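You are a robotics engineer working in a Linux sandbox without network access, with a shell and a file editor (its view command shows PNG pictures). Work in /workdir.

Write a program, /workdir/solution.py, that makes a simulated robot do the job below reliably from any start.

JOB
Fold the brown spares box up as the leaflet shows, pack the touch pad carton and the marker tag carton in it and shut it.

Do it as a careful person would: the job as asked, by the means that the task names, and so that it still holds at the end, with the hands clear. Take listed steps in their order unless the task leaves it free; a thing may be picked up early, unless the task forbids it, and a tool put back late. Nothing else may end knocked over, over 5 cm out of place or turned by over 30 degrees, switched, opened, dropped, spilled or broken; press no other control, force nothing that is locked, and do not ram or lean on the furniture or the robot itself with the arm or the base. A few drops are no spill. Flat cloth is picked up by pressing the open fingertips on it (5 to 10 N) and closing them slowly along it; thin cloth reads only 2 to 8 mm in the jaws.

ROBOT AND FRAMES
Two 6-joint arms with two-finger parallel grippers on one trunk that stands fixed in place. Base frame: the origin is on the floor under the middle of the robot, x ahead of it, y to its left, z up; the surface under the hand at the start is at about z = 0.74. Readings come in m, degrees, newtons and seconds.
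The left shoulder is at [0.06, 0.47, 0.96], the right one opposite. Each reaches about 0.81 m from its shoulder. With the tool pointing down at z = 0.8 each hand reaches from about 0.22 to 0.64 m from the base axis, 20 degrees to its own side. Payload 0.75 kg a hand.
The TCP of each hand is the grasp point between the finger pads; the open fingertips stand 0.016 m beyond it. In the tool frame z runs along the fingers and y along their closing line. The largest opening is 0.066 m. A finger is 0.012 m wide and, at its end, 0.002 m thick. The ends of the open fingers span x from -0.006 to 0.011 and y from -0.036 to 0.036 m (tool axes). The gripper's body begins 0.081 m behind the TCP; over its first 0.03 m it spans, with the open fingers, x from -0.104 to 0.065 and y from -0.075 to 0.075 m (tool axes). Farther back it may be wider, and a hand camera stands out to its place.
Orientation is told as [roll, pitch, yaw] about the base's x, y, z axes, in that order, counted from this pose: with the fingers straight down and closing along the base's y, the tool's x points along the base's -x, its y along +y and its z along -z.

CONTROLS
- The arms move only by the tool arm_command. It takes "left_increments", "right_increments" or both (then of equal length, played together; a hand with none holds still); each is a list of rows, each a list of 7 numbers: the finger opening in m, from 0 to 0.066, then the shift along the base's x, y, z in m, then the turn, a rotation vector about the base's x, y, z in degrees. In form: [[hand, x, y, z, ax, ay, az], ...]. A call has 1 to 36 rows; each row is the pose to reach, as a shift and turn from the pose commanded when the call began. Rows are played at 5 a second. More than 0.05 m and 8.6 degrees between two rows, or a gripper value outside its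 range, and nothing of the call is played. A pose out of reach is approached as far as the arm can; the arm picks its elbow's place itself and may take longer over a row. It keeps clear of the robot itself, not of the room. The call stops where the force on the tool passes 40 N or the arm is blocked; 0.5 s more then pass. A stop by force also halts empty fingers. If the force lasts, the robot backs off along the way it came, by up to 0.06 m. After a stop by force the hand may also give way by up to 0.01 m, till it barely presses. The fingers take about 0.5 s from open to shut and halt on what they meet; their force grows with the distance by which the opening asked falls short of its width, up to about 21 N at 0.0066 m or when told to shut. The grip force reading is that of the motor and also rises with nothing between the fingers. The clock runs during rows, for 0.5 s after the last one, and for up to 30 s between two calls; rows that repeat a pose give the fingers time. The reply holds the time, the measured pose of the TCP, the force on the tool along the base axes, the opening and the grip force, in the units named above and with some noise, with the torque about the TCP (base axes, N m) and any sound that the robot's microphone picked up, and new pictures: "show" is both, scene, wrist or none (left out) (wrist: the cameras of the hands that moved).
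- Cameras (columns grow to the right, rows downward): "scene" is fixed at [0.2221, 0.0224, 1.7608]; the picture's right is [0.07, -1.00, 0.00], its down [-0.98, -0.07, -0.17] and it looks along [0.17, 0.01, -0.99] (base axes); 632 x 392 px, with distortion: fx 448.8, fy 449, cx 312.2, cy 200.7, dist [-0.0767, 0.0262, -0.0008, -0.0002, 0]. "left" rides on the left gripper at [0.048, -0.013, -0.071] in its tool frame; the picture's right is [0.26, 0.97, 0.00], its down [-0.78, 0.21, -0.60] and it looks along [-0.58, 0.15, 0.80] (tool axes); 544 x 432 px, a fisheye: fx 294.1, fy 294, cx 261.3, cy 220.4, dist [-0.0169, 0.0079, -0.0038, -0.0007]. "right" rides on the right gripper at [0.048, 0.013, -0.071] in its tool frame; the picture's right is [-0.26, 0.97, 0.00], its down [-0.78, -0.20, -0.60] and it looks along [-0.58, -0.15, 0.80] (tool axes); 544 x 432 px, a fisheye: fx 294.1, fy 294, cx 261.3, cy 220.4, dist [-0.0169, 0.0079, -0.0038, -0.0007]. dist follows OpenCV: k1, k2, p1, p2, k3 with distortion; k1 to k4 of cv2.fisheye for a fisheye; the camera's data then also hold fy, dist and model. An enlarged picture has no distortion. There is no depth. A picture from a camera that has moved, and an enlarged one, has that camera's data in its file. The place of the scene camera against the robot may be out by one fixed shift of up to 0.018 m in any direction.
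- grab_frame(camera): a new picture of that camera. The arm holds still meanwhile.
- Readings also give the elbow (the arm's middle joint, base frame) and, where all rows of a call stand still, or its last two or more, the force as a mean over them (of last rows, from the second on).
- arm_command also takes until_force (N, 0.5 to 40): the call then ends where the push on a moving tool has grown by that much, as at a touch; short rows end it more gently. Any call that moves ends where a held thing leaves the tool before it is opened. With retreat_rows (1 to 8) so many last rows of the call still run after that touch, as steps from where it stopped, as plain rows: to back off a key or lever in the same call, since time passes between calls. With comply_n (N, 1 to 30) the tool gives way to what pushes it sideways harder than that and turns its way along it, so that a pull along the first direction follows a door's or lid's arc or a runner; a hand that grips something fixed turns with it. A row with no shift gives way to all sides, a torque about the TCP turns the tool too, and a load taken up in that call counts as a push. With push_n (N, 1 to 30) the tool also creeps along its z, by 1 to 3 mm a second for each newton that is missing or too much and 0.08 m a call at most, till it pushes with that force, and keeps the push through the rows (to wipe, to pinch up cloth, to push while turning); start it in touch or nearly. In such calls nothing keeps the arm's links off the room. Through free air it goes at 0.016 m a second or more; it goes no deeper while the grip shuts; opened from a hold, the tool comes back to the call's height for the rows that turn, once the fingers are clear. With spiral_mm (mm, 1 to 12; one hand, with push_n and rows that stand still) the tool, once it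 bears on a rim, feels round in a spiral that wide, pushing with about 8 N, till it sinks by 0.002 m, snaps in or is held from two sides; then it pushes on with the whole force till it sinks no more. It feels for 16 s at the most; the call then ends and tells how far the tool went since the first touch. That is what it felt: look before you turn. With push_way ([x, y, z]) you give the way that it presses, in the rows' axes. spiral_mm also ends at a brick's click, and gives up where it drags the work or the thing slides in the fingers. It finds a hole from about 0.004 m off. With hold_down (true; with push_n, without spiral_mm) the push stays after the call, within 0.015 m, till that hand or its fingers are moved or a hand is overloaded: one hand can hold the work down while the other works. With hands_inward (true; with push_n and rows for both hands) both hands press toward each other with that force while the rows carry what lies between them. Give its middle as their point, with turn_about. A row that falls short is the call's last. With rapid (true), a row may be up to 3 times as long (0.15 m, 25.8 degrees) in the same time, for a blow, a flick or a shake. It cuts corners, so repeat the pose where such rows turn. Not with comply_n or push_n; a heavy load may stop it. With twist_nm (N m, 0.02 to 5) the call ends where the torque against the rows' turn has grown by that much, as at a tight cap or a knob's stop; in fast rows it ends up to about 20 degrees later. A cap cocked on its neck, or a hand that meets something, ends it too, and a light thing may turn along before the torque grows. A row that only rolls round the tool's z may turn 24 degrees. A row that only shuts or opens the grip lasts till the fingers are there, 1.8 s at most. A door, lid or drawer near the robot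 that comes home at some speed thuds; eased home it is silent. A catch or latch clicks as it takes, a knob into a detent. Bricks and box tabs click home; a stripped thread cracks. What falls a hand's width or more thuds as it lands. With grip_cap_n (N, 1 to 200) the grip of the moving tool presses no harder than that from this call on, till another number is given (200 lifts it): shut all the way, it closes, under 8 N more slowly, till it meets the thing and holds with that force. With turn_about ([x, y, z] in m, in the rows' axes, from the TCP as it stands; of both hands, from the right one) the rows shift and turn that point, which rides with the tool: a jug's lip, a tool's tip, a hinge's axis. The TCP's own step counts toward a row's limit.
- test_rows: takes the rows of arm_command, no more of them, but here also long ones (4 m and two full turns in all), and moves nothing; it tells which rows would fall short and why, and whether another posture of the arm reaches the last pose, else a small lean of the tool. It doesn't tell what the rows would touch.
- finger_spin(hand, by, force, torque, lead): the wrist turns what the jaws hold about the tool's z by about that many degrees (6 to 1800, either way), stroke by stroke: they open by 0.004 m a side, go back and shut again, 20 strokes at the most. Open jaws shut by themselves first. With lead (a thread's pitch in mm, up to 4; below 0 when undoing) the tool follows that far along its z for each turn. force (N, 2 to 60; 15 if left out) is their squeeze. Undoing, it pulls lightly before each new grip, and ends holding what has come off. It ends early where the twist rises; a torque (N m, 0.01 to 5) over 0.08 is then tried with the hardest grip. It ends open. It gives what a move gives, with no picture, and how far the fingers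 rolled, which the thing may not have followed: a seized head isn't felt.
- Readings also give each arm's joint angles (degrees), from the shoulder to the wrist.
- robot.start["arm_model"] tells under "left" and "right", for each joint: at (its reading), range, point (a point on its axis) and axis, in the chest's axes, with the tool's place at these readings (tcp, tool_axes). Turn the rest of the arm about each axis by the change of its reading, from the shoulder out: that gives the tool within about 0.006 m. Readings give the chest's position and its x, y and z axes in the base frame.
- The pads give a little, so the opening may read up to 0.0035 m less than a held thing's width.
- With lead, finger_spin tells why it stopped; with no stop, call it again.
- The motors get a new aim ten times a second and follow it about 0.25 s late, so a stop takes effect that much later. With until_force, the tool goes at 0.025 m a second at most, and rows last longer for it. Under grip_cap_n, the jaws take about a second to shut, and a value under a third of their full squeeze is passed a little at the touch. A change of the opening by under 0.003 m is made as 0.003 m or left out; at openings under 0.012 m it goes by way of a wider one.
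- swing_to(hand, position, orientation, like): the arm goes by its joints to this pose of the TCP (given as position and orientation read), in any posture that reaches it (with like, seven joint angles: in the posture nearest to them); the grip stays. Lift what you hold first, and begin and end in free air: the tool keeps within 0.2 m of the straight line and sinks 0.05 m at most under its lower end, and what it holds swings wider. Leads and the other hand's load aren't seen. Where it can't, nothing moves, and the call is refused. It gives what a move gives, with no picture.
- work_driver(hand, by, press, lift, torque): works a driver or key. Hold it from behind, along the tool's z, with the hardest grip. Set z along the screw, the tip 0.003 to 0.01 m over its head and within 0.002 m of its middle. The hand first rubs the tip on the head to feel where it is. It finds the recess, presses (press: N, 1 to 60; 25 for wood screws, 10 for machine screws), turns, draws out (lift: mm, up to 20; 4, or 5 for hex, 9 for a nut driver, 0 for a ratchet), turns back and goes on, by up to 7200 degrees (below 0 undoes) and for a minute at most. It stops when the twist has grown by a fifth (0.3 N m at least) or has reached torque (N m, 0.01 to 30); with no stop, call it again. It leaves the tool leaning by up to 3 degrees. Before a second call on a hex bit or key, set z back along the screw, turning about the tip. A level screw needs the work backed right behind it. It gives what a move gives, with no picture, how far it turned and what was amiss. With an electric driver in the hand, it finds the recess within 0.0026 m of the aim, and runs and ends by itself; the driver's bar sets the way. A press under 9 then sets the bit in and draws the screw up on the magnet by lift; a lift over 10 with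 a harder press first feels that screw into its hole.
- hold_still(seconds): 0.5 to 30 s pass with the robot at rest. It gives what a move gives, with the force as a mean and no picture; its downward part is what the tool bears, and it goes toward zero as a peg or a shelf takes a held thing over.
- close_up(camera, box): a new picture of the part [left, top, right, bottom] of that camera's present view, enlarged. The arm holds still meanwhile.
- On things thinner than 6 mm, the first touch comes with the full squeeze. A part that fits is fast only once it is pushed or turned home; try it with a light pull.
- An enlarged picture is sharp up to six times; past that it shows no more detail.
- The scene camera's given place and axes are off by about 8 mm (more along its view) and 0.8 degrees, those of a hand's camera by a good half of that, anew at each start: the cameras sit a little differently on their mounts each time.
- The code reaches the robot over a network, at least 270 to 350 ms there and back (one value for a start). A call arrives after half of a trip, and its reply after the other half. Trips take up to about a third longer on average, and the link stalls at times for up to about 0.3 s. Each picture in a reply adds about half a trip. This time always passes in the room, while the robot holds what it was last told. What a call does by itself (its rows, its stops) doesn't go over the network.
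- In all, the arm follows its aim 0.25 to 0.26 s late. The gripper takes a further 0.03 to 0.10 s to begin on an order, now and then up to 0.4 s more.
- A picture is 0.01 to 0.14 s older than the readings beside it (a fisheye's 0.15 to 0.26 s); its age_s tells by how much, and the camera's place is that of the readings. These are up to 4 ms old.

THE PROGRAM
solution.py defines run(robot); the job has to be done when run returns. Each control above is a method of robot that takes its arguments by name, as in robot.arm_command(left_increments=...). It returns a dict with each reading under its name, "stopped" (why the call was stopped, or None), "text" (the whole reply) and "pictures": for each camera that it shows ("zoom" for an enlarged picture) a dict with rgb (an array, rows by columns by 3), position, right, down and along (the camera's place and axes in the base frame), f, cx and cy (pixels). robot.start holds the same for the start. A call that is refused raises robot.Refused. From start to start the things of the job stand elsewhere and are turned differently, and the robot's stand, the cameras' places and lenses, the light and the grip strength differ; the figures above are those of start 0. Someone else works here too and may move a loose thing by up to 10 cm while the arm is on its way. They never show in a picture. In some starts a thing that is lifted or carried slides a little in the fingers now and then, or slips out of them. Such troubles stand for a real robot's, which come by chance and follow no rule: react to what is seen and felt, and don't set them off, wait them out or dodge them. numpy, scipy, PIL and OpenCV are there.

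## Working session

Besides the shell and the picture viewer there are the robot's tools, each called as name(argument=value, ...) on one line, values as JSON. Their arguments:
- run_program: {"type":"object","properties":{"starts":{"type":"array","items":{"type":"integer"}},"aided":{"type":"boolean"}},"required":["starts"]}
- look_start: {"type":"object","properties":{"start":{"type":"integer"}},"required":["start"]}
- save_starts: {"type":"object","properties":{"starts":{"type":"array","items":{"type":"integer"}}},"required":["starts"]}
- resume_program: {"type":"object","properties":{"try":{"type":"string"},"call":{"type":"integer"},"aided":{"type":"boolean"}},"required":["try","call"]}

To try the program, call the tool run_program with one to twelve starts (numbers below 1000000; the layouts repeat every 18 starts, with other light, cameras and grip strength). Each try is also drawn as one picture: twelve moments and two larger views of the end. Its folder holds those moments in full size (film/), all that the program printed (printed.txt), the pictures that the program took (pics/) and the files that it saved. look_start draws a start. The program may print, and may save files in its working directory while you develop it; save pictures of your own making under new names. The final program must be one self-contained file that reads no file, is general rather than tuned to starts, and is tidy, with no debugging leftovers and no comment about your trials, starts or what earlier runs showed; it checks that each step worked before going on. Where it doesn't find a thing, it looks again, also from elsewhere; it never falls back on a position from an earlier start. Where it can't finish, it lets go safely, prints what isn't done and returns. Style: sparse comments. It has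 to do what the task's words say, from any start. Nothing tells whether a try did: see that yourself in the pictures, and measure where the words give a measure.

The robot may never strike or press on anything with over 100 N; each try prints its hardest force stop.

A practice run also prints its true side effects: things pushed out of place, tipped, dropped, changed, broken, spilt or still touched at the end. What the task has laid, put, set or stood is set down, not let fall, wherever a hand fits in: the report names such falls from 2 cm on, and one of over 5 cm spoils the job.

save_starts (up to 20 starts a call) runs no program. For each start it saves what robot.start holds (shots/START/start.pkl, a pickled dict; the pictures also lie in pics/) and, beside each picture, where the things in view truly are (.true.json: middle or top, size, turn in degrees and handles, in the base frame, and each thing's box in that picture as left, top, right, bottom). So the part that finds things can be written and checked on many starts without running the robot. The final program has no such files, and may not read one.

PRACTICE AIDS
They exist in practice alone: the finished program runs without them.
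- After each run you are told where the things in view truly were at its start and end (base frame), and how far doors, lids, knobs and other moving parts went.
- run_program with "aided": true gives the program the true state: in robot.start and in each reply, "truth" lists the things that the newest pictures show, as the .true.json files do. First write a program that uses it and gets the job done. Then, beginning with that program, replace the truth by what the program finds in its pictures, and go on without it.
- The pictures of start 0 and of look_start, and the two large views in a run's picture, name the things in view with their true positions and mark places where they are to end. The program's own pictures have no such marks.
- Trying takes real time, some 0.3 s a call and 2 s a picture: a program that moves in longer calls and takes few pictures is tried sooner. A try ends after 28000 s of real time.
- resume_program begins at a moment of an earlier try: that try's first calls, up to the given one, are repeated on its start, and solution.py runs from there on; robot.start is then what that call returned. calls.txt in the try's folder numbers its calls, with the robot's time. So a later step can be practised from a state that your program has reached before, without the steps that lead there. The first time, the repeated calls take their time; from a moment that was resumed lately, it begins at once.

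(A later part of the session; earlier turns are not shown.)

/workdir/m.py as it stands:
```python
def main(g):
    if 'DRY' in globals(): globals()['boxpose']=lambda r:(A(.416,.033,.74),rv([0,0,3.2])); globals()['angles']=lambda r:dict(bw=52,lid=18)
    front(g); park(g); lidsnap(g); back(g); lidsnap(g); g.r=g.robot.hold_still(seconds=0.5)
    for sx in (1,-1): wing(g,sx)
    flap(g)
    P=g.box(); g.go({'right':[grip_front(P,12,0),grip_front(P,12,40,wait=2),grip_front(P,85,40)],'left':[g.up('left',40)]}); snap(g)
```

```bash
cd /workdir && ls && cat mk.sh && cat lib0.py box0.py ctl1.py
```

```text
an1.py
an2.py
an3.py
an4.py
box0.py
cal0.pkl
cal0.py
cal1.py
cal9.pkl
chk.py
coll.py
ctl0.py
ctl1.py
dry.py
e1.py
e10.py
e11.py
e12.py
e2.py
e3.py
e4.py
e5.py
e6.py
e7.py
e8.py
e9.py
fing0.py
geo_fit.py
lib0.py
m.py
mk.sh
mont.py
pics
rect0.py
runs
shots
solution.py
st1.py
st2.py
st3.py
start0
sysid.py
sysid2.py
sysid3.py
topv.py
true_pose.json
v
vis0.py
cat lib0.py box0.py ctl1.py st*.py m.py > solution.py; python dry.py 0
import json, numpy as np
from scipy.spatial.transform import Rotation as Rot
R0=np.diag([-1.,1,-1])
def rpy2R(o): return Rot.from_euler('xyz',o,degrees=True).as_matrix()@R0
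def R2rpy(R): return Rot.from_matrix(R@R0).as_euler('xyz',degrees=True)
def rv(v): return Rot.from_rotvec(np.asarray(v,float),degrees=True).as_matrix()
def logR(R): return Rot.from_matrix(R).as_rotvec(degrees=True)
A=lambda *v: np.array(v,float)
np.set_printoptions(precision=4,suppress=True,linewidth=200)
class Rig:
    def __init__(s,robot):
        s.robot=robot; s.r=robot.start
        s.cmd={h:[A(*s.r[h+'_position']),rpy2R(s.r[h+'_orientation']),s.r[h+'_opening']] for h in('left','right')}
    def pos(s,h): return A(*s.r[h+'_position'])
    def rot(s,h): return rpy2R(s.r[h+'_orientation'])
    def swing(s,h,p,R):
        s.r=s.robot.swing_to(hand=h,position=list(map(float,p)),orientation=list(map(float,R2rpy(R))))
        s.cmd[h][:2]=[np.array(p,float),R]
    def go(s,step=0.02,astep=7,**kw):
        way={h:kw.pop(h) for h in('left','right') if h in kw}
        n=max(len(w) for w in way.values())
        cur={h:list(s.cmd[h]) for h in way}; seq={h:[] for h in way}
        for i in range(n):
            tg={}
            for h,w in way.items():
                t=w[min(i,len(w)-1)]; t=list(t)+[None]*(3-len(t))
                tg[h]=[c if v is None else v for v,c in zip(t,cur[h])]
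            m=max(1,max(int(np.ceil(max(np.linalg.norm(tg[h][0]-cur[h][0])/step,np.linalg.norm(logR(tg[h][1]@cur[h][1].T))/astep))) for h in way))
            for h in way:
                for k in range(1,m+1):
                    f=k/m
                    seq[h].append([cur[h][0]+(tg[h][0]-cur[h][0])*f,rv(logR(tg[h][1]@cur[h][1].T)*f)@cur[h][1],tg[h][2]])
            cur=tg
        N=len(seq[h])
        show=kw.pop('show',None)
        for a in range(0,N,36):
            args=dict(kw)
            for h in way:
                c=s.cmd[h]
                args[h+'_increments']=[[float(q[2]),*map(float,q[0]-c[0]),*map(float,logR(q[1]@c[1].T))] for q in seq[h][a:a+36]]
                s.cmd[h]=list(seq[h][a:a+36][-1])
            if show and a+36>=N: args['show']=show
            s.r=s.robot.arm_command(**args)
            if s.r['stopped']:
                print('STOPPED',s.r['stopped']); break
        return s.r
    def rep(s,tag=''):
        for h in('left','right'):
            print(tag,'t=%.1f'%s.r['time'],h,'p',s.pos(h),'err mm',np.round((s.pos(h)-s.cmd[h][0])*1e3,1),'deg',np.round(logR(s.rot(h)@s.cmd[h][1].T),1),'F',s.r[h+'_contact_force'],'o',s.r[h+'_opening'],s.r[h+'_grip_force'])
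def frame(z,y):
    z=np.array(z,float); z/=np.linalg.norm(z); y=np.array(y,float); y-=z*(y@z); y/=np.linalg.norm(y)
    return np.column_stack([np.cross(y,z),y,z])
import warnings; warnings.filterwarnings('ignore')
SHORT={'left side':'Ls','right side':'Rs','left front ear':'LF','right front ear':'RF','left back ear':'LB','right back ear':'RB','front wall':'fw','wall top':'wt','inner wall':'iw','back wall':'bw','lid':'lid','left lid wing':'Lw','right lid wing':'Rw','lid flap':'fl'}
def truth(r):
    T={t['name']:t for t in r.get('truth') or []}
    b=T.get('brown spares box')
    s='box %s %s t%s '%(b['centre'],b['yaw'],b['tilt']) if b else ''
    return s+' '.join('%s=%.0f'%(v,T['brown spares box '+k]['now']) for k,v in SHORT.items() if 'brown spares box '+k in T and abs(T['brown spares box '+k]['now'])>0.8)
def boxpose(r):
    b=[t for t in r['truth'] if t['name']=='brown spares box'][0]
    return A(b['centre'][0],b['centre'][1],0.74),rv([0,0,b['yaw']])
def zoom(robot,p,w=60):
    c=robot.start['pictures']['scene']; d=p-c['position']
    u=c['cx']+c['f']*(d@c['right'])/(d@c['along']); v=c['cy']+c['f']*(d@c['down'])/(d@c['along'])
    return robot.close_up(camera='scene',box=[int(u-w*1.6),int(v-w),int(u+w*1.6),int(v+w)])
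def tool(tx,ty,yaw=0):
    "lean of the body toward +x by tx, toward +y by ty; closing line yawed"
    z=-A(np.tan(np.radians(tx)),np.tan(np.radians(ty)),1); z/=np.linalg.norm(z)
    ax=np.cross([0,0,-1],z); n=np.linalg.norm(ax)
    T=rv(ax/n*np.degrees(np.arcsin(n))) if n>1e-9 else np.eye(3)
    return T@rv([0,0,yaw])@R0
SIGN={'left':1,'right':-1}
def _ry(a): c,s=np.cos(a),np.sin(a); return np.array([[c,0,s],[0,1,0],[-s,0,c]])
def _rz(a): c,s=np.cos(a),np.sin(a); return np.array([[c,-s,0],[s,c,0],[0,0,1]])
UP=A(0.05955,0,0.3); L2=0.3; L3=0.1997
def fk(h,q,full=False):
    s=SIGN[h]; q=np.radians(q); S=A(0.06,0.47*s,0.96)
    R1=_rz(-s*q[0]); R2=R1@_ry(q[1]); E=S+R2@UP; R3=R2@_ry(q[2]); W=E+R3[:,2]*L2
    R4=R3@_rz(-s*q[3]); R5=R4@_ry(q[4]); R6=R5@_rz(-s*q[5]); p=W+R6[:,2]*L3
    if full: return p,R6,[S,S,E,W,W,W],[-s*R1[:,2],R2[:,1],R3[:,1],-s*R4[:,2],R5[:,1],-s*R6[:,2]]
    return p,R6
def ik(h,p,R,flip=False):
    s=SIGN[h]; d=p-R[:,2]*L3-A(0.06,0.47*s,0.96); L1=np.linalg.norm(UP); off=np.arctan2(UP[0],UP[2])
    yaw=np.arctan2(d[1],d[0]); r=np.hypot(d[0],d[1]); D=np.linalg.norm(d)
    if D>=L1+L2: return None
    b=np.arccos((D*D-L1*L1-L2*L2)/(2*L1*L2))
    a=np.arctan2(r,d[2])-np.arctan2(L2*np.sin(b),L1+L2*np.cos(b))
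    q1,q2=a-off,b+off
    M=(_rz(yaw)@_ry(q1+q2)).T@R
    sg=-1 if flip else 1
    q4=sg*np.arccos(np.clip(M[2,2],-1,1)); q3=np.arctan2(sg*M[1,2],sg*M[0,2]); q5=np.arctan2(sg*M[2,1],-sg*M[2,0])
    return np.degrees([-s*yaw,q1,q2,-s*q3,q4,-s*q5])
def joints(r,h): return A(*r[h+'_joint angles'])[[0,1,3,4,5,6]]
def ang(r,k):
    for t in r['truth']:
        if t['name'].startswith('brown spares box ') and SHORT.get(t['name'][17:])==k: return t['now']
    return float('nan')
# name: parent, hinge point (mm), outward direction
HINGE={'Rs':('floor',(86.5,0),(1,0)),'Ls':('floor',(-86.5,0),(-1,0)),'RF':('Rs',(0,-88.2),(0,-1)),'LF':('Ls',(0,-88.2),(0,-1)),'RB':('Rs',(0,88.2),(0,1)),'LB':('Ls',(0,88.2),(0,1)),
 'fw':('floor',(0,-91.6),(0,-1)),'wt':('fw',(0,-139.6),(0,-1)),'iw':('wt',(0,-146.5),(0,-1)),'bw':('floor',(0,91.6),(0,1)),'lid':('bw',(0,139.7),(0,1)),'fl':('lid',(0,312.8),(0,1)),'Rw':('lid',(81.8,0),(1,0)),'Lw':('lid',(-81.8,0),(-1,0))}
def frames(a):
    T={'floor':(np.eye(3),np.zeros(3))}
    for k,(par,p,d) in HINGE.items():
        p=A(*p,1.5); R=rv(np.cross([*d,0],[0,0,1])*a.get(k,0)); Rp,tp=T[par]; T[k]=(Rp@R,Rp@(p-R@p)+tp)
    return T
MID={'Rs':(110.6,0),'Ls':(-110.6,0),'RF':(110.6,-118),'LF':(-110.6,-118),'RB':(110,115.6),'LB':(-110,115.6),'fw':(0,-115.6),'wt':(0,-143),'iw':(0,-170),'bw':(0,115.6),'lid':(0,226.2),'fl':(0,332.5)}
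def angles(r): return {SHORT[t['name'][17:]]:t['now'] for t in r['truth'] if t['name'][17:] in SHORT}
def boxpose(r):
    T={t['name']:t for t in r['truth']}; b=T['brown spares box']; a=angles(r); F=frames(a)
    P=[A(0,0)]; Q=[A(*b['centre'][:2])]
    for n,k in SHORT.items():
        if k in a and k in MID and (HINGE[k][0] in a or HINGE[k][0]=='floor') and (k not in('iw','fl') or HINGE[HINGE[k][0]][0] in a):
            P.append((F[k][0]@A(*MID[k],1.5)+F[k][1])[:2]/1e3); Q.append(A(*T['brown spares box '+n]['centre'][:2]))
    P=np.array(P)@[1,1j]; Q=np.array(Q)@[1,1j]
    z=((Q-Q.mean())*np.conj(P-P.mean())).sum()+0.01*np.exp(1j*np.radians(b['yaw'])); z/=abs(z); c=Q.mean()-z*P.mean()
    return A(c.real,c.imag,0.7405),rv([0,0,np.degrees(np.angle(z))])
import re
def grav(h,q):
    p,R,O,Z=fk(h,q,True); S,E,W=O[0],O[2],O[3]
    ms=[(0.8,(S+E)/2,2),(0.75,(E+W)/2,3),(0.85,W+R[:,2]*0.09-R[:,0]*0.012,6)]
    return A(*[sum(np.cross(c-O[j],[0,0,-9.81*m])@Z[j] for m,c,n in ms if j<n) for j in range(6)])
class W:
    "tool point loc at world point p, with orientation R and opening o"
    def __init__(s,p,R,o,loc=(0.0025,0,0.016),step=20,wait=0,jump=True,F=(0,0,0),joint=False,turn=5):
        s.F=np.array(F,float); s.jump,s.joint,s.turn=jump,joint,turn; s.p,s.R,s.o,s.loc,s.step,s.wait=np.array(p,float),R,o,np.array(loc,float),step,wait
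    def tcp(s): return s.p-s.R@s.loc
class Fr:
    "frame in which waypoints are given in mm"
    def __init__(s,o,B): s.o,s.B=o,B
    def __call__(s,tip,R,op,fing=0,F=(0,0,0),gap=None,x=2.5,depth=0,**k):
        return W(s.o+s.B@A(*tip)/1e3,s.B@R,op/1e3,A(x,fing*(op if gap is None else gap)/2,16-depth)/1e3,F=s.B@A(*F),**k)
    def turned(s,a): return Fr(s.o,s.B@rv([0,0,a]))
    def local(s,p): return (p-s.o)@s.B*1e3
class Ctl:
    def __init__(s,robot,dq):
        s.robot=robot; s.r=robot.start; s.dq={h:np.array(v,float) for h,v in dq.items()}
        s.log=[]; s.cmd={}; s.des={}; s.sg={h:np.zeros(6) for h in SIGN}; s.n=0
    def q(s,h): return ik(h,A(*s.r[h+'_position']),rpy2R(s.r[h+'_orientation']))
    def pose(s,h): return fk(h,s.q(h)+s.dq[h])
    def tip(s,h,fing=0,x=2.5):
        p,R=s.pose(h); return p+R@A(x/1e3,fing*s.r[h+'_opening']/2,0.016)
    def gap(s,h): return s.r[h+'_opening']*1e3
    def lag(s,h,q,sg,F=None,loc=None):
        G=grav(h,q); T=np.zeros(6)
        if F is not None and np.any(F):
            p,R,O,Z=fk(h,q,True); T=A(*[np.cross(p+R@loc-O[j],F)@Z[j] for j in range(6)])
        return G*A(0,0.15,0.15,0.2,0.25,0)-T*A(0.6,0.22,0.15,0.5,0.42,1.5)-sg*(np.abs(G-T)*A(0,0.105,0.10,0,0,0)+A(0.1,0,0,0.12,0.17,0.12))
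    def swing(s,h,w):
        q=ik(h,w.tcp(),w.R)-s.dq[h]; p,R=fk(h,q-s.lag(h,q,0))
        s.r=s.robot.swing_to(hand=h,position=list(map(float,p)),orientation=list(map(float,R2rpy(R))),like=[float(v) for v in np.insert(q,2,0)]); s.n+=1
        s.cmd[h]=(p,R); s.des[h]=W(w.p,w.R,s.r[h+'_opening'],w.loc)
    def plan(s,way):
        n=max(len(w) for w in way.values()); cur=dict(s.des); seq={h:[] for h in way}
        for i in range(n):
            tg={h:w[min(i,len(w)-1)] for h,w in way.items()}; m=1; d={}
            for h,t in tg.items():
                p0=cur[h].tcp()+cur[h].R@t.loc; d[h]=(p0,logR(t.R@cur[h].R.T))
                if t.joint:
                    d[h]=(ik(h,cur[h].tcp(),cur[h].R),ik(h,t.tcp(),t.R)); assert d[h][1] is not None,('reach',h,t.p)
                    m=max(m,int(np.ceil(np.abs(d[h][1]-d[h][0]).max()/7)),int(np.linalg.norm(t.p-p0)/0.035))
                else: m=max(m,int(np.ceil(max(np.linalg.norm(t.p-p0)*1e3/t.step,np.linalg.norm(d[h][1])/t.turn))))
            for h,t in tg.items():
                p0,a=d[h]; c=cur[h]
                for f in list(np.arange(1,m+1)/m)+[1]*max(x.wait for x in tg.values()):
                    if t.joint: p,R=fk(h,p0+(a-p0)*f); p=p+R@t.loc
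                    else: p,R=p0+(t.p-p0)*f,rv(a*f)@c.R
                    seq[h].append(W(p,R,t.o if t.jump else min(max(c.o+(t.o-c.o)*f,0),0.066),t.loc,F=c.F+(t.F-c.F)*f))
            cur.update(tg)
        return seq,cur
    def go(s,way,show=None,cap=None):
        seq,cur=s.plan(way); rows={}
        for h in way:
            ref=s.q(h); rows[h]=[]
            for w in seq[h]:
                q=ik(h,w.tcp(),w.R)
                assert q is not None and q[1]<69.5,('reach',h,w.p,q)
                q=q-s.dq[h]; d=q-ref; mv=np.abs(d)>0.06; s.sg[h]=np.where(mv,np.sign(d),s.sg[h]); ref=np.where(mv,q,ref)
                rows[h].append((*fk(h,q-s.lag(h,q,s.sg[h],w.F,w.loc)),w.o))
        todo=[{h:rows[h][i] for h in way} for i in range(len(rows[h]))]
        while todo:
            prev=dict(s.cmd); fine=[]
            for row in todo:
                m=max(int(np.ceil(max(np.linalg.norm(p-prev[h][0])/0.048,np.linalg.norm(logR(R@prev[h][1].T))/8.4,0.5))) for h,(p,R,o) in row.items())
                fine+=[{h:(prev[h][0]+(p-prev[h][0])*k/m,rv(logR(R@prev[h][1].T)*k/m)@prev[h][1],o) for h,(p,R,o) in row.items()} for k in range(1,m+1)]; prev=row
            size=int(np.ceil(len(fine)/np.ceil(len(fine)/36))); part,todo=fine[:size],fine[size:]; args={}
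            for h in way:
                p0,R0_=s.cmd[h]; args[h+'_increments']=[[float(o),*map(float,p-p0),*map(float,logR(R@R0_.T))] for p,R,o in (row[h] for row in part)]
                s.cmd[h]=part[-1][h][:2]
            if cap: args['grip_cap_n']=cap
            if show and not todo: args['show']=show
            s.r=s.robot.arm_command(**args); s.n+=1
            s.log.append((dict(s.cmd),{h:s.sg[h].copy() for h in SIGN},{h:(w.p,w.R,w.o,w.loc,w.F) for h,w in cur.items()},s.r))
            snd=[l for l in s.r['text'].split('\n') if 'sound' in l or 'hear' in l]
            if snd: print(snd)
            why=s.r['stopped']
            if why:
                print('STOPPED',why)
                if 'left the tool' not in why: s.rep('stop'); raise SystemExit
                for h in way: s.cmd[h]=(A(*s.r[h+'_position']),rpy2R(s.r[h+'_orientation']))
                todo=part[int(re.search(r'row (\d+)',why)[1])-1:]+todo
        s.des=cur
    def rep(s,tag,hands=(),keys=None):
        t='%s #%d t%.0f'%(tag,s.n,s.r['time']); o,B=boxpose(s.r)
        for h in hands:
            p,R=s.pose(h); w=s.des[h]
            t+=' %s e%s F%s'%(h[0].upper(),np.round((p+R@w.loc-w.p)@B*1e3,1),np.round(A(*s.r[h+'_contact_force'])@B).astype(int))+' o%.1f/%.0f'%(s.r[h+'_opening']*1e3,s.r[h+'_grip_force'])
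        b=[x for x in s.r['truth'] if x['name']=='brown spares box'][0]
        print(t,'| %.0f %.0f %.1f'%(o[0]*1e3,o[1]*1e3,np.degrees(np.arctan2(B[1,0],B[0,0])))+(' tilt%.0f'%b['tilt'] if b['tilt']>0.8 else ''),' '.join('%s=%.0f'%kv for kv in sorted(angles(s.r).items()) if abs(kv[1])>0.8 and (keys is None or kv[0] in keys)))
    def box(s): return Fr(*boxpose(s.r))
    def up(s,h,dz,op=None):
        w=s.des[h]; return W(w.p+A(0,0,dz/1e3),w.R,w.o if op is None else op/1e3,w.loc)
DQ0={'left':[-.07,.05,-.02,-.67,.5,-.23],'right':[.37,-.1,.44,-1.02,-.68,-1.3]}
BASE=Fr(A(0,0,0.74),np.eye(3))
def run(robot):
    import pickle
    g=Ctl(robot,DQ0)
    try:
        for h in SIGN:
            p,R=g.pose(h); g.swing(h,W(p+A(0,0,0.01),R,0,(0,0,0)))
        main(g)
    finally: pickle.dump(g.log,open('log.pkl','wb'))
```

```bash
cd /workdir && cat st1.py st2.py st3.py m.py dry.py
```

```text
from scipy.optimize import brentq
K=0.25
ACROSS=frame([0,0,-1],[-1,0,0])
def hover(w,dz,**k): return W(w.p+A(0,0,dz/1e3),w.R,w.o,w.loc,**k)
def drag(g,x,y,yaw,n=3):
    goal=Fr(A(x,y,0.74),rv([0,0,yaw])); at={'left':(-20,170,3),'right':(-20,-60,3)}; R={'left':tool(0,8,-45),'right':tool(0,-8,45)}
    for k in range(n):
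        b=g.box(); way={}
        if np.linalg.norm(b.local(goal.o))<6 and abs(logR(b.B.T@goal.B)[2])<1.5: break
        for h in SIGN:
            p0,p1=b(at[h],R[h],0).p,goal(at[h],R[h],0).p; u=(p1-p0)/np.linalg.norm(p1-p0); F=A(0,0,-8)
            way[h]=[W(p0+A(0,0,0.06 if k==0 else 0.02),R[h],0,joint=True),W(p0+A(0,0,0.015),R[h],0,wait=2),W(p0,R[h],0,F=F,step=5),W(p0,R[h],0,F=u*4+F),W(p1,R[h],0,F=u*4+F,step=8),W(p1,R[h],0,wait=1),W(p1+A(0,0,0.03),R[h],0)]
        g.go(way,cap=200); g.rep('drag')
    g.go({h:[g.up(h,70)] for h in SIGN})
def prise(g,S):
    lifter,roller=('left','right')[::S]; key='Rs' if S>0 else 'Ls'
    P=g.box().turned(90-90*S)
    def Lf(a,op,z=2,**k): return P((71,68,z),rv([0,-a,0])@ACROSS,op,1,**k)
    def Rf(a,op,z=2,x0=81,**k): return P((x0,-68,z),rv([0,-a,0])@rv([np.interp(a,[3,22],[25,8]),0,0])@ACROSS,op,1,x=8.5,**k)
    F=(0,0,-20); a0=-3.2; a2=-1.5
    g.go({lifter:[P((71,130,120),ACROSS,66,1,joint=True),Lf(a0,66,50)],roller:[hover(Rf(a2,58),120,joint=True),Rf(a2,58,50)]})
    g.go({lifter:[Lf(a0,66,15,wait=2),Lf(a0,66,3,step=4),Lf(a0,66,F=F)],roller:[Rf(a2,58,15),Rf(a2,58,3,step=4),Rf(a2,58,F=F)]})
    g.go({lifter:[Lf(a0,0,gap=62,wait=5,F=F)]},cap=7)
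    op=g.gap(lifter)
    g.go({lifter:[Lf(a,0,gap=op,F=F) for a in (-2,-1,0,1,2,3)]})
    g.go({roller:[Rf(a2,0,gap=53,wait=5,F=F)]},cap=8)
    g.go({lifter:[Lf(3,66,3,wait=1),Lf(3,66,30),P((71,170,120),ACROSS,66)]})
    op=g.gap(roller)
    E=lambda t:A(86.5+48.3*np.cos(t)-81,48.3*np.sin(t)-3)
    s0=E(np.radians(8))@A(-np.sin(np.radians(a2)),np.cos(np.radians(a2)))
    def opn(a):
        a=np.radians(a); t=brentq(lambda t:E(t)@A(-np.sin(a),np.cos(a))-s0,-0.2,a+0.8); return E(t)@A(np.cos(a),np.sin(a))
    g.go({roller:[Rf(a,0,gap=opn(a)+op-opn(a2),F=F) for a in np.linspace(a2,50,24)[1:]]}); g.rep('roll',[roller],[key])
    xa=P.local(g.tip(roller,1,8.5))[0]
    g.go({roller:[Rf(25,0,x0=xa,gap=g.gap(roller)+1,F=(0,0,-12)),Rf(25,62,6,xa,wait=2),Rf(20,62,70,xa)]}); g.rep('back',[],[key])
    if ang(g.r,key)<16: raise SystemExit
def side(g,S,aim=148):
    pusher,holder=('left','right')[::S]; key='Rs' if S>0 else 'Ls'
    P=g.box().turned(90-90*S); RH=tool(-15,-26,0); y=22; RP=rv([-20,0,0])@ACROSS
    def arc(t,f=0,dz=0,**k):
        a=np.radians(t); n=A(-np.sin(a),0,np.cos(a)); r=np.interp(t,[90,125],[33,40])
        return P(A(86.5+r*np.cos(a),y,2.5+r*np.sin(a)+dz)-1.5*n,RP,40,-1,F=f*n,**k)
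    def edge(t):
        a=np.radians(t); return P((86+48.3*np.cos(a),y,np.interp(t,[25,45,80],[6,15,30])),RP,40,-1,F=(-min(t/8,6),0,1),step=5)
    spring=lambda t:0.28*np.radians(t-0.6*(t-16))/0.04+np.interp(t,[135,150],[0,7])
    hold=lambda z,fx=0,fz=0,**k:P((-40,-35,z),RH,0,F=(fx,0,fz),**k)
    g.go({holder:[P((-40,-60,90),RH,0,joint=True),hold(15)],pusher:[P((142,y+60,100),RP,40,-1,joint=True),P((142,y,30),RP,40,-1)]},cap=200)
    g.go({pusher:[P((142,y,6),RP,40,-1,wait=1),edge(25)],holder:[hold(4,step=5),hold(2,0,-22)]})
    g.go({pusher:[edge(t) for t in (35,45,55,65,80)]+[arc(90,f=spring(90),step=5)],holder:[hold(2,3,-22),hold(2,4,-22)]}); g.rep('90',[pusher,holder],[key])
    g.go({pusher:[arc(t,f=spring(t),step=5) for t in np.linspace(95,aim,10)]}); g.rep('push',[pusher])
    f=spring(aim)
    for k in range(3):
        t=P.local(g.tip(pusher,-1)); a=np.degrees(np.arctan2(t[2]-2.5,t[0]-86.5)+np.arcsin(1.5/40)); print('  felt %.0f r%.0f'%(a,np.hypot(t[2]-1.5,t[0]-86.5)))
        if a>aim-3: break
        f+=min(0.7*(aim-a),5); g.go({pusher:[arc(aim,f=f,wait=1)]}); g.rep('more',[pusher])
    g.r=g.robot.hold_still(seconds=5); g.n+=1
    g.go({pusher:[arc(t,f=spring(t)/4,step=8) for t in (130,110,90,75)]+[arc(75,dz=70)],holder:[hold(2,2,-22),hold(2,0,-22)]})
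    g.go({holder:[hold(20),hold(110)]}); g.rep('side')
def ear(g,sx,sy,gap=27):
    pusher,holder=('left','right')[::sy]; key='LR'[sx>0]+'FB'[sy>0]
    P=g.box(); z=48; D=dict(depth=21); flat=frame([0,0,-1],[sy,0,0]); fing=-sx*sy
    R=rv([(-25 if sx>0 and sy<0 else -15)*sy,0,0])@flat; RH=rv([0,3*sx,0])@rv([22*sy,0,0])@flat
    def sweep(e,op=20,dz=0,r=32,**k):
        a=np.radians(e); d=A(-sx*np.sin(a),sy*np.cos(a),0); n=A(-sx*np.cos(a),-sy*np.sin(a),0)
        half=1.5+11*abs(np.sin(a))+9*max(np.cos(a),0)
        return P(A(88.5*sx,88.2*sy,z+dz)+r*d-half*n,R,op,fing,F=np.interp(e,[-30,150],[0,1.5])*n,**D,**k)
    hold=lambda z,op,**k:P(((86.5+0.05*z)*sx,(-58 if sy>0 else 42),z),RH,op,**k)
    g.go({holder:[hold(75,36,joint=True),hold(60,36)],pusher:[sweep(-35,0,dz=70,joint=True),sweep(-35,0,dz=35)]},cap=200)
    g.go({holder:[hold(10,36,step=10),hold(10,0,wait=4),hold(7,0,F=(0,0,-14))],pusher:[sweep(-35,0)]})
    g.go({pusher:[sweep(e,np.interp(e,[10,55],[0,66]),step=7,jump=False) for e in range(-25,116,10)]})
    g.go({pusher:[P(((90-23)*sx,62*sy,z),R,46,jump=False,step=5,**D),P(((90-gap/2)*sx,62*sy,z),R,gap,jump=False,step=2,wait=3,**D)]}); g.rep('pinch',[pusher],[key,'Ls','Rs'])
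    g.r=g.robot.hold_still(seconds=4); g.n+=1
    g.go({pusher:[P((70*sx,62*sy,z),R,50,jump=False,step=4,**D),P((65*sx,72*sy,z),R,66,step=5,**D),P((62*sx,104*sy,z+5),R,66,step=8,**D),P((62*sx,104*sy,z+70),R,66,**D)]})
    g.go({holder:[hold(9,0),hold(9,30,wait=2),hold(75,30)]}); g.rep('ear')
def park(g):
    g.go({h:[W((0.36,0.42*s,1.0),tool(0,0,-10*s),0,joint=True)] for h,s in SIGN.items()})
def snap(g):
    park(g); z=g.robot.close_up(camera='scene',box=[140,120,420,300]); g.n+=1
def front(g):
    P=g.box(); RL=rv([-14,0,0])@ACROSS
    def hold(z,op,a=0,**k):
        T=rv([-a,0,0]); c=A(0,91.6,0); return P(c+T@(A(-86.5,35,z)-c),T@RL,op,**k)
    def fork(y,z,lean,op,**k): return P((0,y,z),rv([lean,0,0])@R0,op,1,**k)
    g.go({'left':[hold(85,36,joint=True),hold(60,36)],'right':[fork(-225,110,52,0,joint=True)]},cap=200)
    g.go({'left':[hold(10,36,step=10),hold(10,0,wait=4)]+[hold(10,0,a) for a in (4,8,12,16)]}); g.rep('tilted',['left'])
    g.go({'right':[fork(-222,50,52,0),fork(-172,24,52,0,step=10)]}); g.rep('under',['right'],['fw'])
    g.go({'left':[hold(10,0,a) for a in (12,8,4,0)]+[hold(7,0,F=(0,0,-16))]}); g.rep('down',['left','right'],['fw','wt','iw'])
    way=[]
    for t in range(20,90,8):
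        a=np.radians(t); way.append(fork(-91.6-84*np.cos(a),1.5+84*np.sin(a),np.interp(t,[20,85],[52,45]),np.interp(t,[45,85],[0,42]),F=(0,2*np.sin(a),2*np.cos(a)),step=8,jump=False))
    g.go({'right':way}); g.rep('up',['right'],['fw','wt','iw'])
    def roll(b):
        a=np.radians(b); lean=np.interp(b,[60,90,135,160],[45,33,14,3])
        y,z=A(-91.6,49.6)+6.9*A(np.sin(a/2),np.cos(a/2))+30*A(np.sin(a),np.cos(a))+1.5*A(-np.cos(a),np.sin(a))
        return fork(y,z,lean,42 if b<60 else (y+92.5)/np.cos(np.radians(lean)),F=(0,np.interp(b,[0,60,110,170],[2,3,3,1]),np.interp(b,[0,90,170],[0,-3,-2])),step=6,jump=False)
    for bs in ((15,30,45,60),(75,90),(105,120,135),(150,160)):
        g.go({'right':[roll(b) for b in bs]}); g.rep('roll%d'%bs[-1],['right'],['fw','wt','iw','RF','LF','Ls','Rs'])
    g.go({'right':[P((0,-88,20),R0,0,wait=4)]}); g.rep('squeeze',['right'])
    g.go({'right':[P((0,-88,16),R0,0,F=(0,0,-10),wait=2)]}); g.rep('press',['right'])
    g.go({'right':[P((0,-88,20),R0,0),P((0,-88,20),R0,40,wait=3),P((0,-88,90),R0,40)]})
    g.go({'left':[hold(9,0),hold(9,30,wait=2),hold(85,30)]}); g.rep('front')
def grip_front(P,z,op,a=0,**k):
    T=rv([a,0,0]); c=A(0,-93,0); return P(c+T@(A(0,-88.2,z)-c),T,op,**k) if 0 else P(c+T@(A(0,-88.2,z)-c),T@R0,op,**k)
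def back(g):
    P=g.box(); hold=lambda *a,**k:grip_front(P,*a,**k); RL=rv([-58,0,0])@R0
    def arc(t,r,**k):
        a=np.radians(t); return P((0,91.6+r*np.cos(a),1.5+r*np.sin(a)),RL,0,**k)
    g.go({'right':[hold(85,44,joint=True),hold(60,44)],'left':[P((0,400,120),RL,0,joint=True)]},cap=200)
    g.go({'right':[hold(12,44,step=10),hold(12,0,wait=4)]+[hold(12,0,a) for a in (5,10,15,20,24)]}); g.rep('tilted',['right'],['bw','lid','fl'])
    g.go({'left':[P((0,385,85),RL,0),arc(13,232,step=10)]})
    g.go({'right':[hold(12,0,a) for a in (18,12,6,0)]+[hold(9,0,F=(0,0,-14))]}); g.rep('down',['right'],['bw','lid','fl'])
    g.go({'left':[arc(t,np.interp(t,[13,35,50,70,86],[232,222,200,170,140]),step=12) for t in range(20,87,6)]}); g.rep('raised',['left'],['bw','lid','fl'])
    g.go({'left':[P((0,103,70),RL,0,step=10,F=(0,-2,0)),P((0,102,50),RL,0,step=5,F=(0,-3,0)),P((0,94,42),RL,0,step=4,F=(0,-5,0),wait=2)]}); g.rep('upright',['left','right'],['bw','lid','fl'])
    g.r=g.robot.hold_still(seconds=5); g.n+=1
    g.go({'left':[P((0,125,35),RL,0,step=8),P((0,200,60),RL,0),P((0,330,140),RL,0)]}); g.rep('back',['right'],['bw','lid','fl'])
def lidframe(g,P,**over):
    a=angles(g.r); a.update(over); R,t=frames(a)['lid']; return Fr(P.o+P.B@t/1e3,P.B@R)
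def wing(g,sx,aim=150):
    P=g.box(); L=lidframe(g,P); key='LR'[sx>0]+'w'; flat=frame([0,-1,0],[0,0,-sx]); c=A(81.8*sx,0,1.5)
    def at(w,y,op,r=30,**k):
        T=rv([0,-w*sx,0]); return L(c+T@A(r*sx,y,0),T@flat,op,**k)
    g.go({'left':[at(0,370,60,joint=True),at(0,320,60),at(0,276,60,step=10),at(0,276,0,wait=5)]},cap=200); g.rep('pinched',['left'],['bw','lid',key])
    for ws in ((15,30,45,60,75,90),(105,120),(135,aim)):
        g.go({'left':[at(w,276,0,turn=7) for w in ws]}); g.rep('roll%d'%ws[-1],['left'],['bw','lid',key])
    g.r=g.robot.hold_still(seconds=4); g.n+=1
    g.go({'left':[at(w,276,0,turn=7) for w in (130,110,90)]+[at(90,276,30,wait=3),at(90,370,30)]}); g.rep('wing',[],['bw','lid','Lw','Rw'])
def flap(g,aim=92):
    P=g.box(); a=angles(g.r); flat=frame([0,-1,0],[0,0,-1])
    def at(f,y,op,back=0,**k):
        R,t=frames(dict(bw=a['bw']-back/2,lid=a['lid']-back/2,fl=f))['fl']; return P(R@A(0,y,1.5)+t,R@flat,op,**k)
    g.go({'left':[at(0,400,60,joint=True),at(0,365,60),at(0,322,60,step=10),at(0,322,0,wait=5)]},cap=200); g.rep('pinched',['left'],['bw','lid','fl'])
    b=max(a['bw']+a['lid']-52,0)
    g.go({'left':[at(f,322,0,b*f/aim) for f in np.linspace(0,aim,8)[1:]]}); g.rep('bent',['left','right'],['bw','lid','fl'])
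    g.go({'left':[at(f,322,0,b*(f-45)/(aim-45)) for f in np.linspace(aim,45,4)[1:]]+[at(45,322,30,wait=3),at(45,385,30)]}); g.rep('flap',[],['bw','lid','fl','Lw','Rw'])
def lidsnap(g):
    g.robot.close_up(camera='scene',box=[130,130,330,280]); g.n+=1
def main(g):
    if 'DRY' in globals(): globals()['boxpose']=lambda r:(A(.416,.033,.74),rv([0,0,3.2])); globals()['angles']=lambda r:dict(bw=52,lid=18)
    front(g); park(g); lidsnap(g); back(g); lidsnap(g); g.r=g.robot.hold_still(seconds=0.5)
    for sx in (1,-1): wing(g,sx)
    flap(g)
    P=g.box(); g.go({'right':[grip_front(P,12,0),grip_front(P,12,40,wait=2),grip_front(P,85,40)],'left':[g.up('left',40)]}); snap(g)
"dry run of solution.py against a kinematic stand-in: python dry.py start"
import sys,pickle,json,io,contextlib,traceback,os
ns={}; exec(compile(open('solution.py').read(),'solution.py','exec'),ns); globals().update({k:v for k,v in ns.items() if not k.startswith('__')})
exec(open('coll.py').read())
st=int(sys.argv[1]) if len(sys.argv)>1 else 0
class Mock:
    class Refused(Exception): pass
    def __init__(s):
        s.start=pickle.load(open(f'shots/{st}/start.pkl','rb')); t=json.load(open(f'shots/{st}/pics/000_scene.true.json'))
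        s.start['truth']=t['things'] if isinstance(t,dict) else t; s.r=dict(s.start); s.n=0; s.q={}
        s.c={h:(A(*s.r[h+'_position']),rpy2R(s.r[h+'_orientation'])) for h in SIGN}
    def put(s,h,p,R,o=None,jump=False):
        q=ik(h,p,R); assert q is not None,('reach',h,p)
        if q[1]>64 or q[4]<14 or abs(q[5])>172 or abs(q[3])>172 or q[4]>120 or (not jump and h in s.q and np.abs(q-s.q[h]).max()>20): s.warn(h,q)
        s.q[h]=q; s.r=dict(s.r); s.r[h+'_position']=list(p); s.r[h+'_orientation']=list(R2rpy(R))
        if o is not None: s.r[h+'_opening']=o if o>0 or s.r[h+'_opening']<0.05 else 0.06
    def arm_command(s,**k):
        s.n+=1
        for h in SIGN:
            rows=k.get(h+'_increments')
            if not rows: continue
            assert len(rows)<=36; p0,R0=s.c[h]; pp,RR=p0,R0
            for r in rows:
                p,R=p0+r[1:4],rv(r[4:])@R0; assert np.linalg.norm(p-pp)<=0.05 and np.linalg.norm(logR(R@RR.T))<=8.6 and 0<=r[0]<=0.066; pp,RR=p,R
                s.put(h,p,R,r[0])
            s.c[h]=(p,R)
        s.r['stopped']=None; return s.r
    def swing_to(s,hand,position,orientation,like=None):
        s.n+=1; s.c[hand]=(A(*position),rpy2R(orientation)); s.put(hand,*s.c[hand],jump=True); return s.r
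    def warn(s,h,q):
        if getattr(s,'last',None)!=(s.n,h): f=[x for x in traceback.extract_stack() if x.filename=='solution.py' and x.name not in('go','swing')][-1]; print('  WARN',f.name,f.lineno,h,q.round(),file=sys.stderr)
        s.last=(s.n,h)
    def grab_frame(s,**k): return s.r
    def close_up(s,**k): return s.r
    def hold_still(s,seconds): return s.r
go0=ns['Ctl'].go
def go(g,way,**k):
    seq,_=g.plan(way); cur=dict(g.des); go0(g,way,**k); bad={}; N=len(next(iter(seq.values())))
    for i in sorted(set(list(range(0,N,3))+[N-1])):
        cur.update({h:w[i] for h,w in seq.items()})
        G={h:gripper(h,w.tcp(),w.R,max(w.o,2*abs(w.loc[1]))) for h,w in cur.items()}
        box=ns.get('BOXA') and (*ns['boxpose'](g.r),ns['BOXA'])
        for k,d in clearance(G,box).items():
            if d<(-3 if k[0][2:4] in('f+','f-') and k[1][:2]!='r:' and k[1]!='plate' else 8): bad[k]=min(round(d),bad.get(k,99))
    if bad: print('  CLOSE',traceback.extract_stack()[-2].name,traceback.extract_stack()[-2].lineno,' '.join('%s-%s:%d'%(*k,v) for k,v in bad.items()),file=sys.stderr)
ns['Ctl'].go=go
ns['ang']=lambda r,k:45.0; ns['DRY']=True
m=Mock()
with contextlib.redirect_stdout(io.StringIO()): ns['run'](m)
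print('dry ok',m.n,'calls')
if os.path.exists('log.pkl'): os.remove('log.pkl')
```

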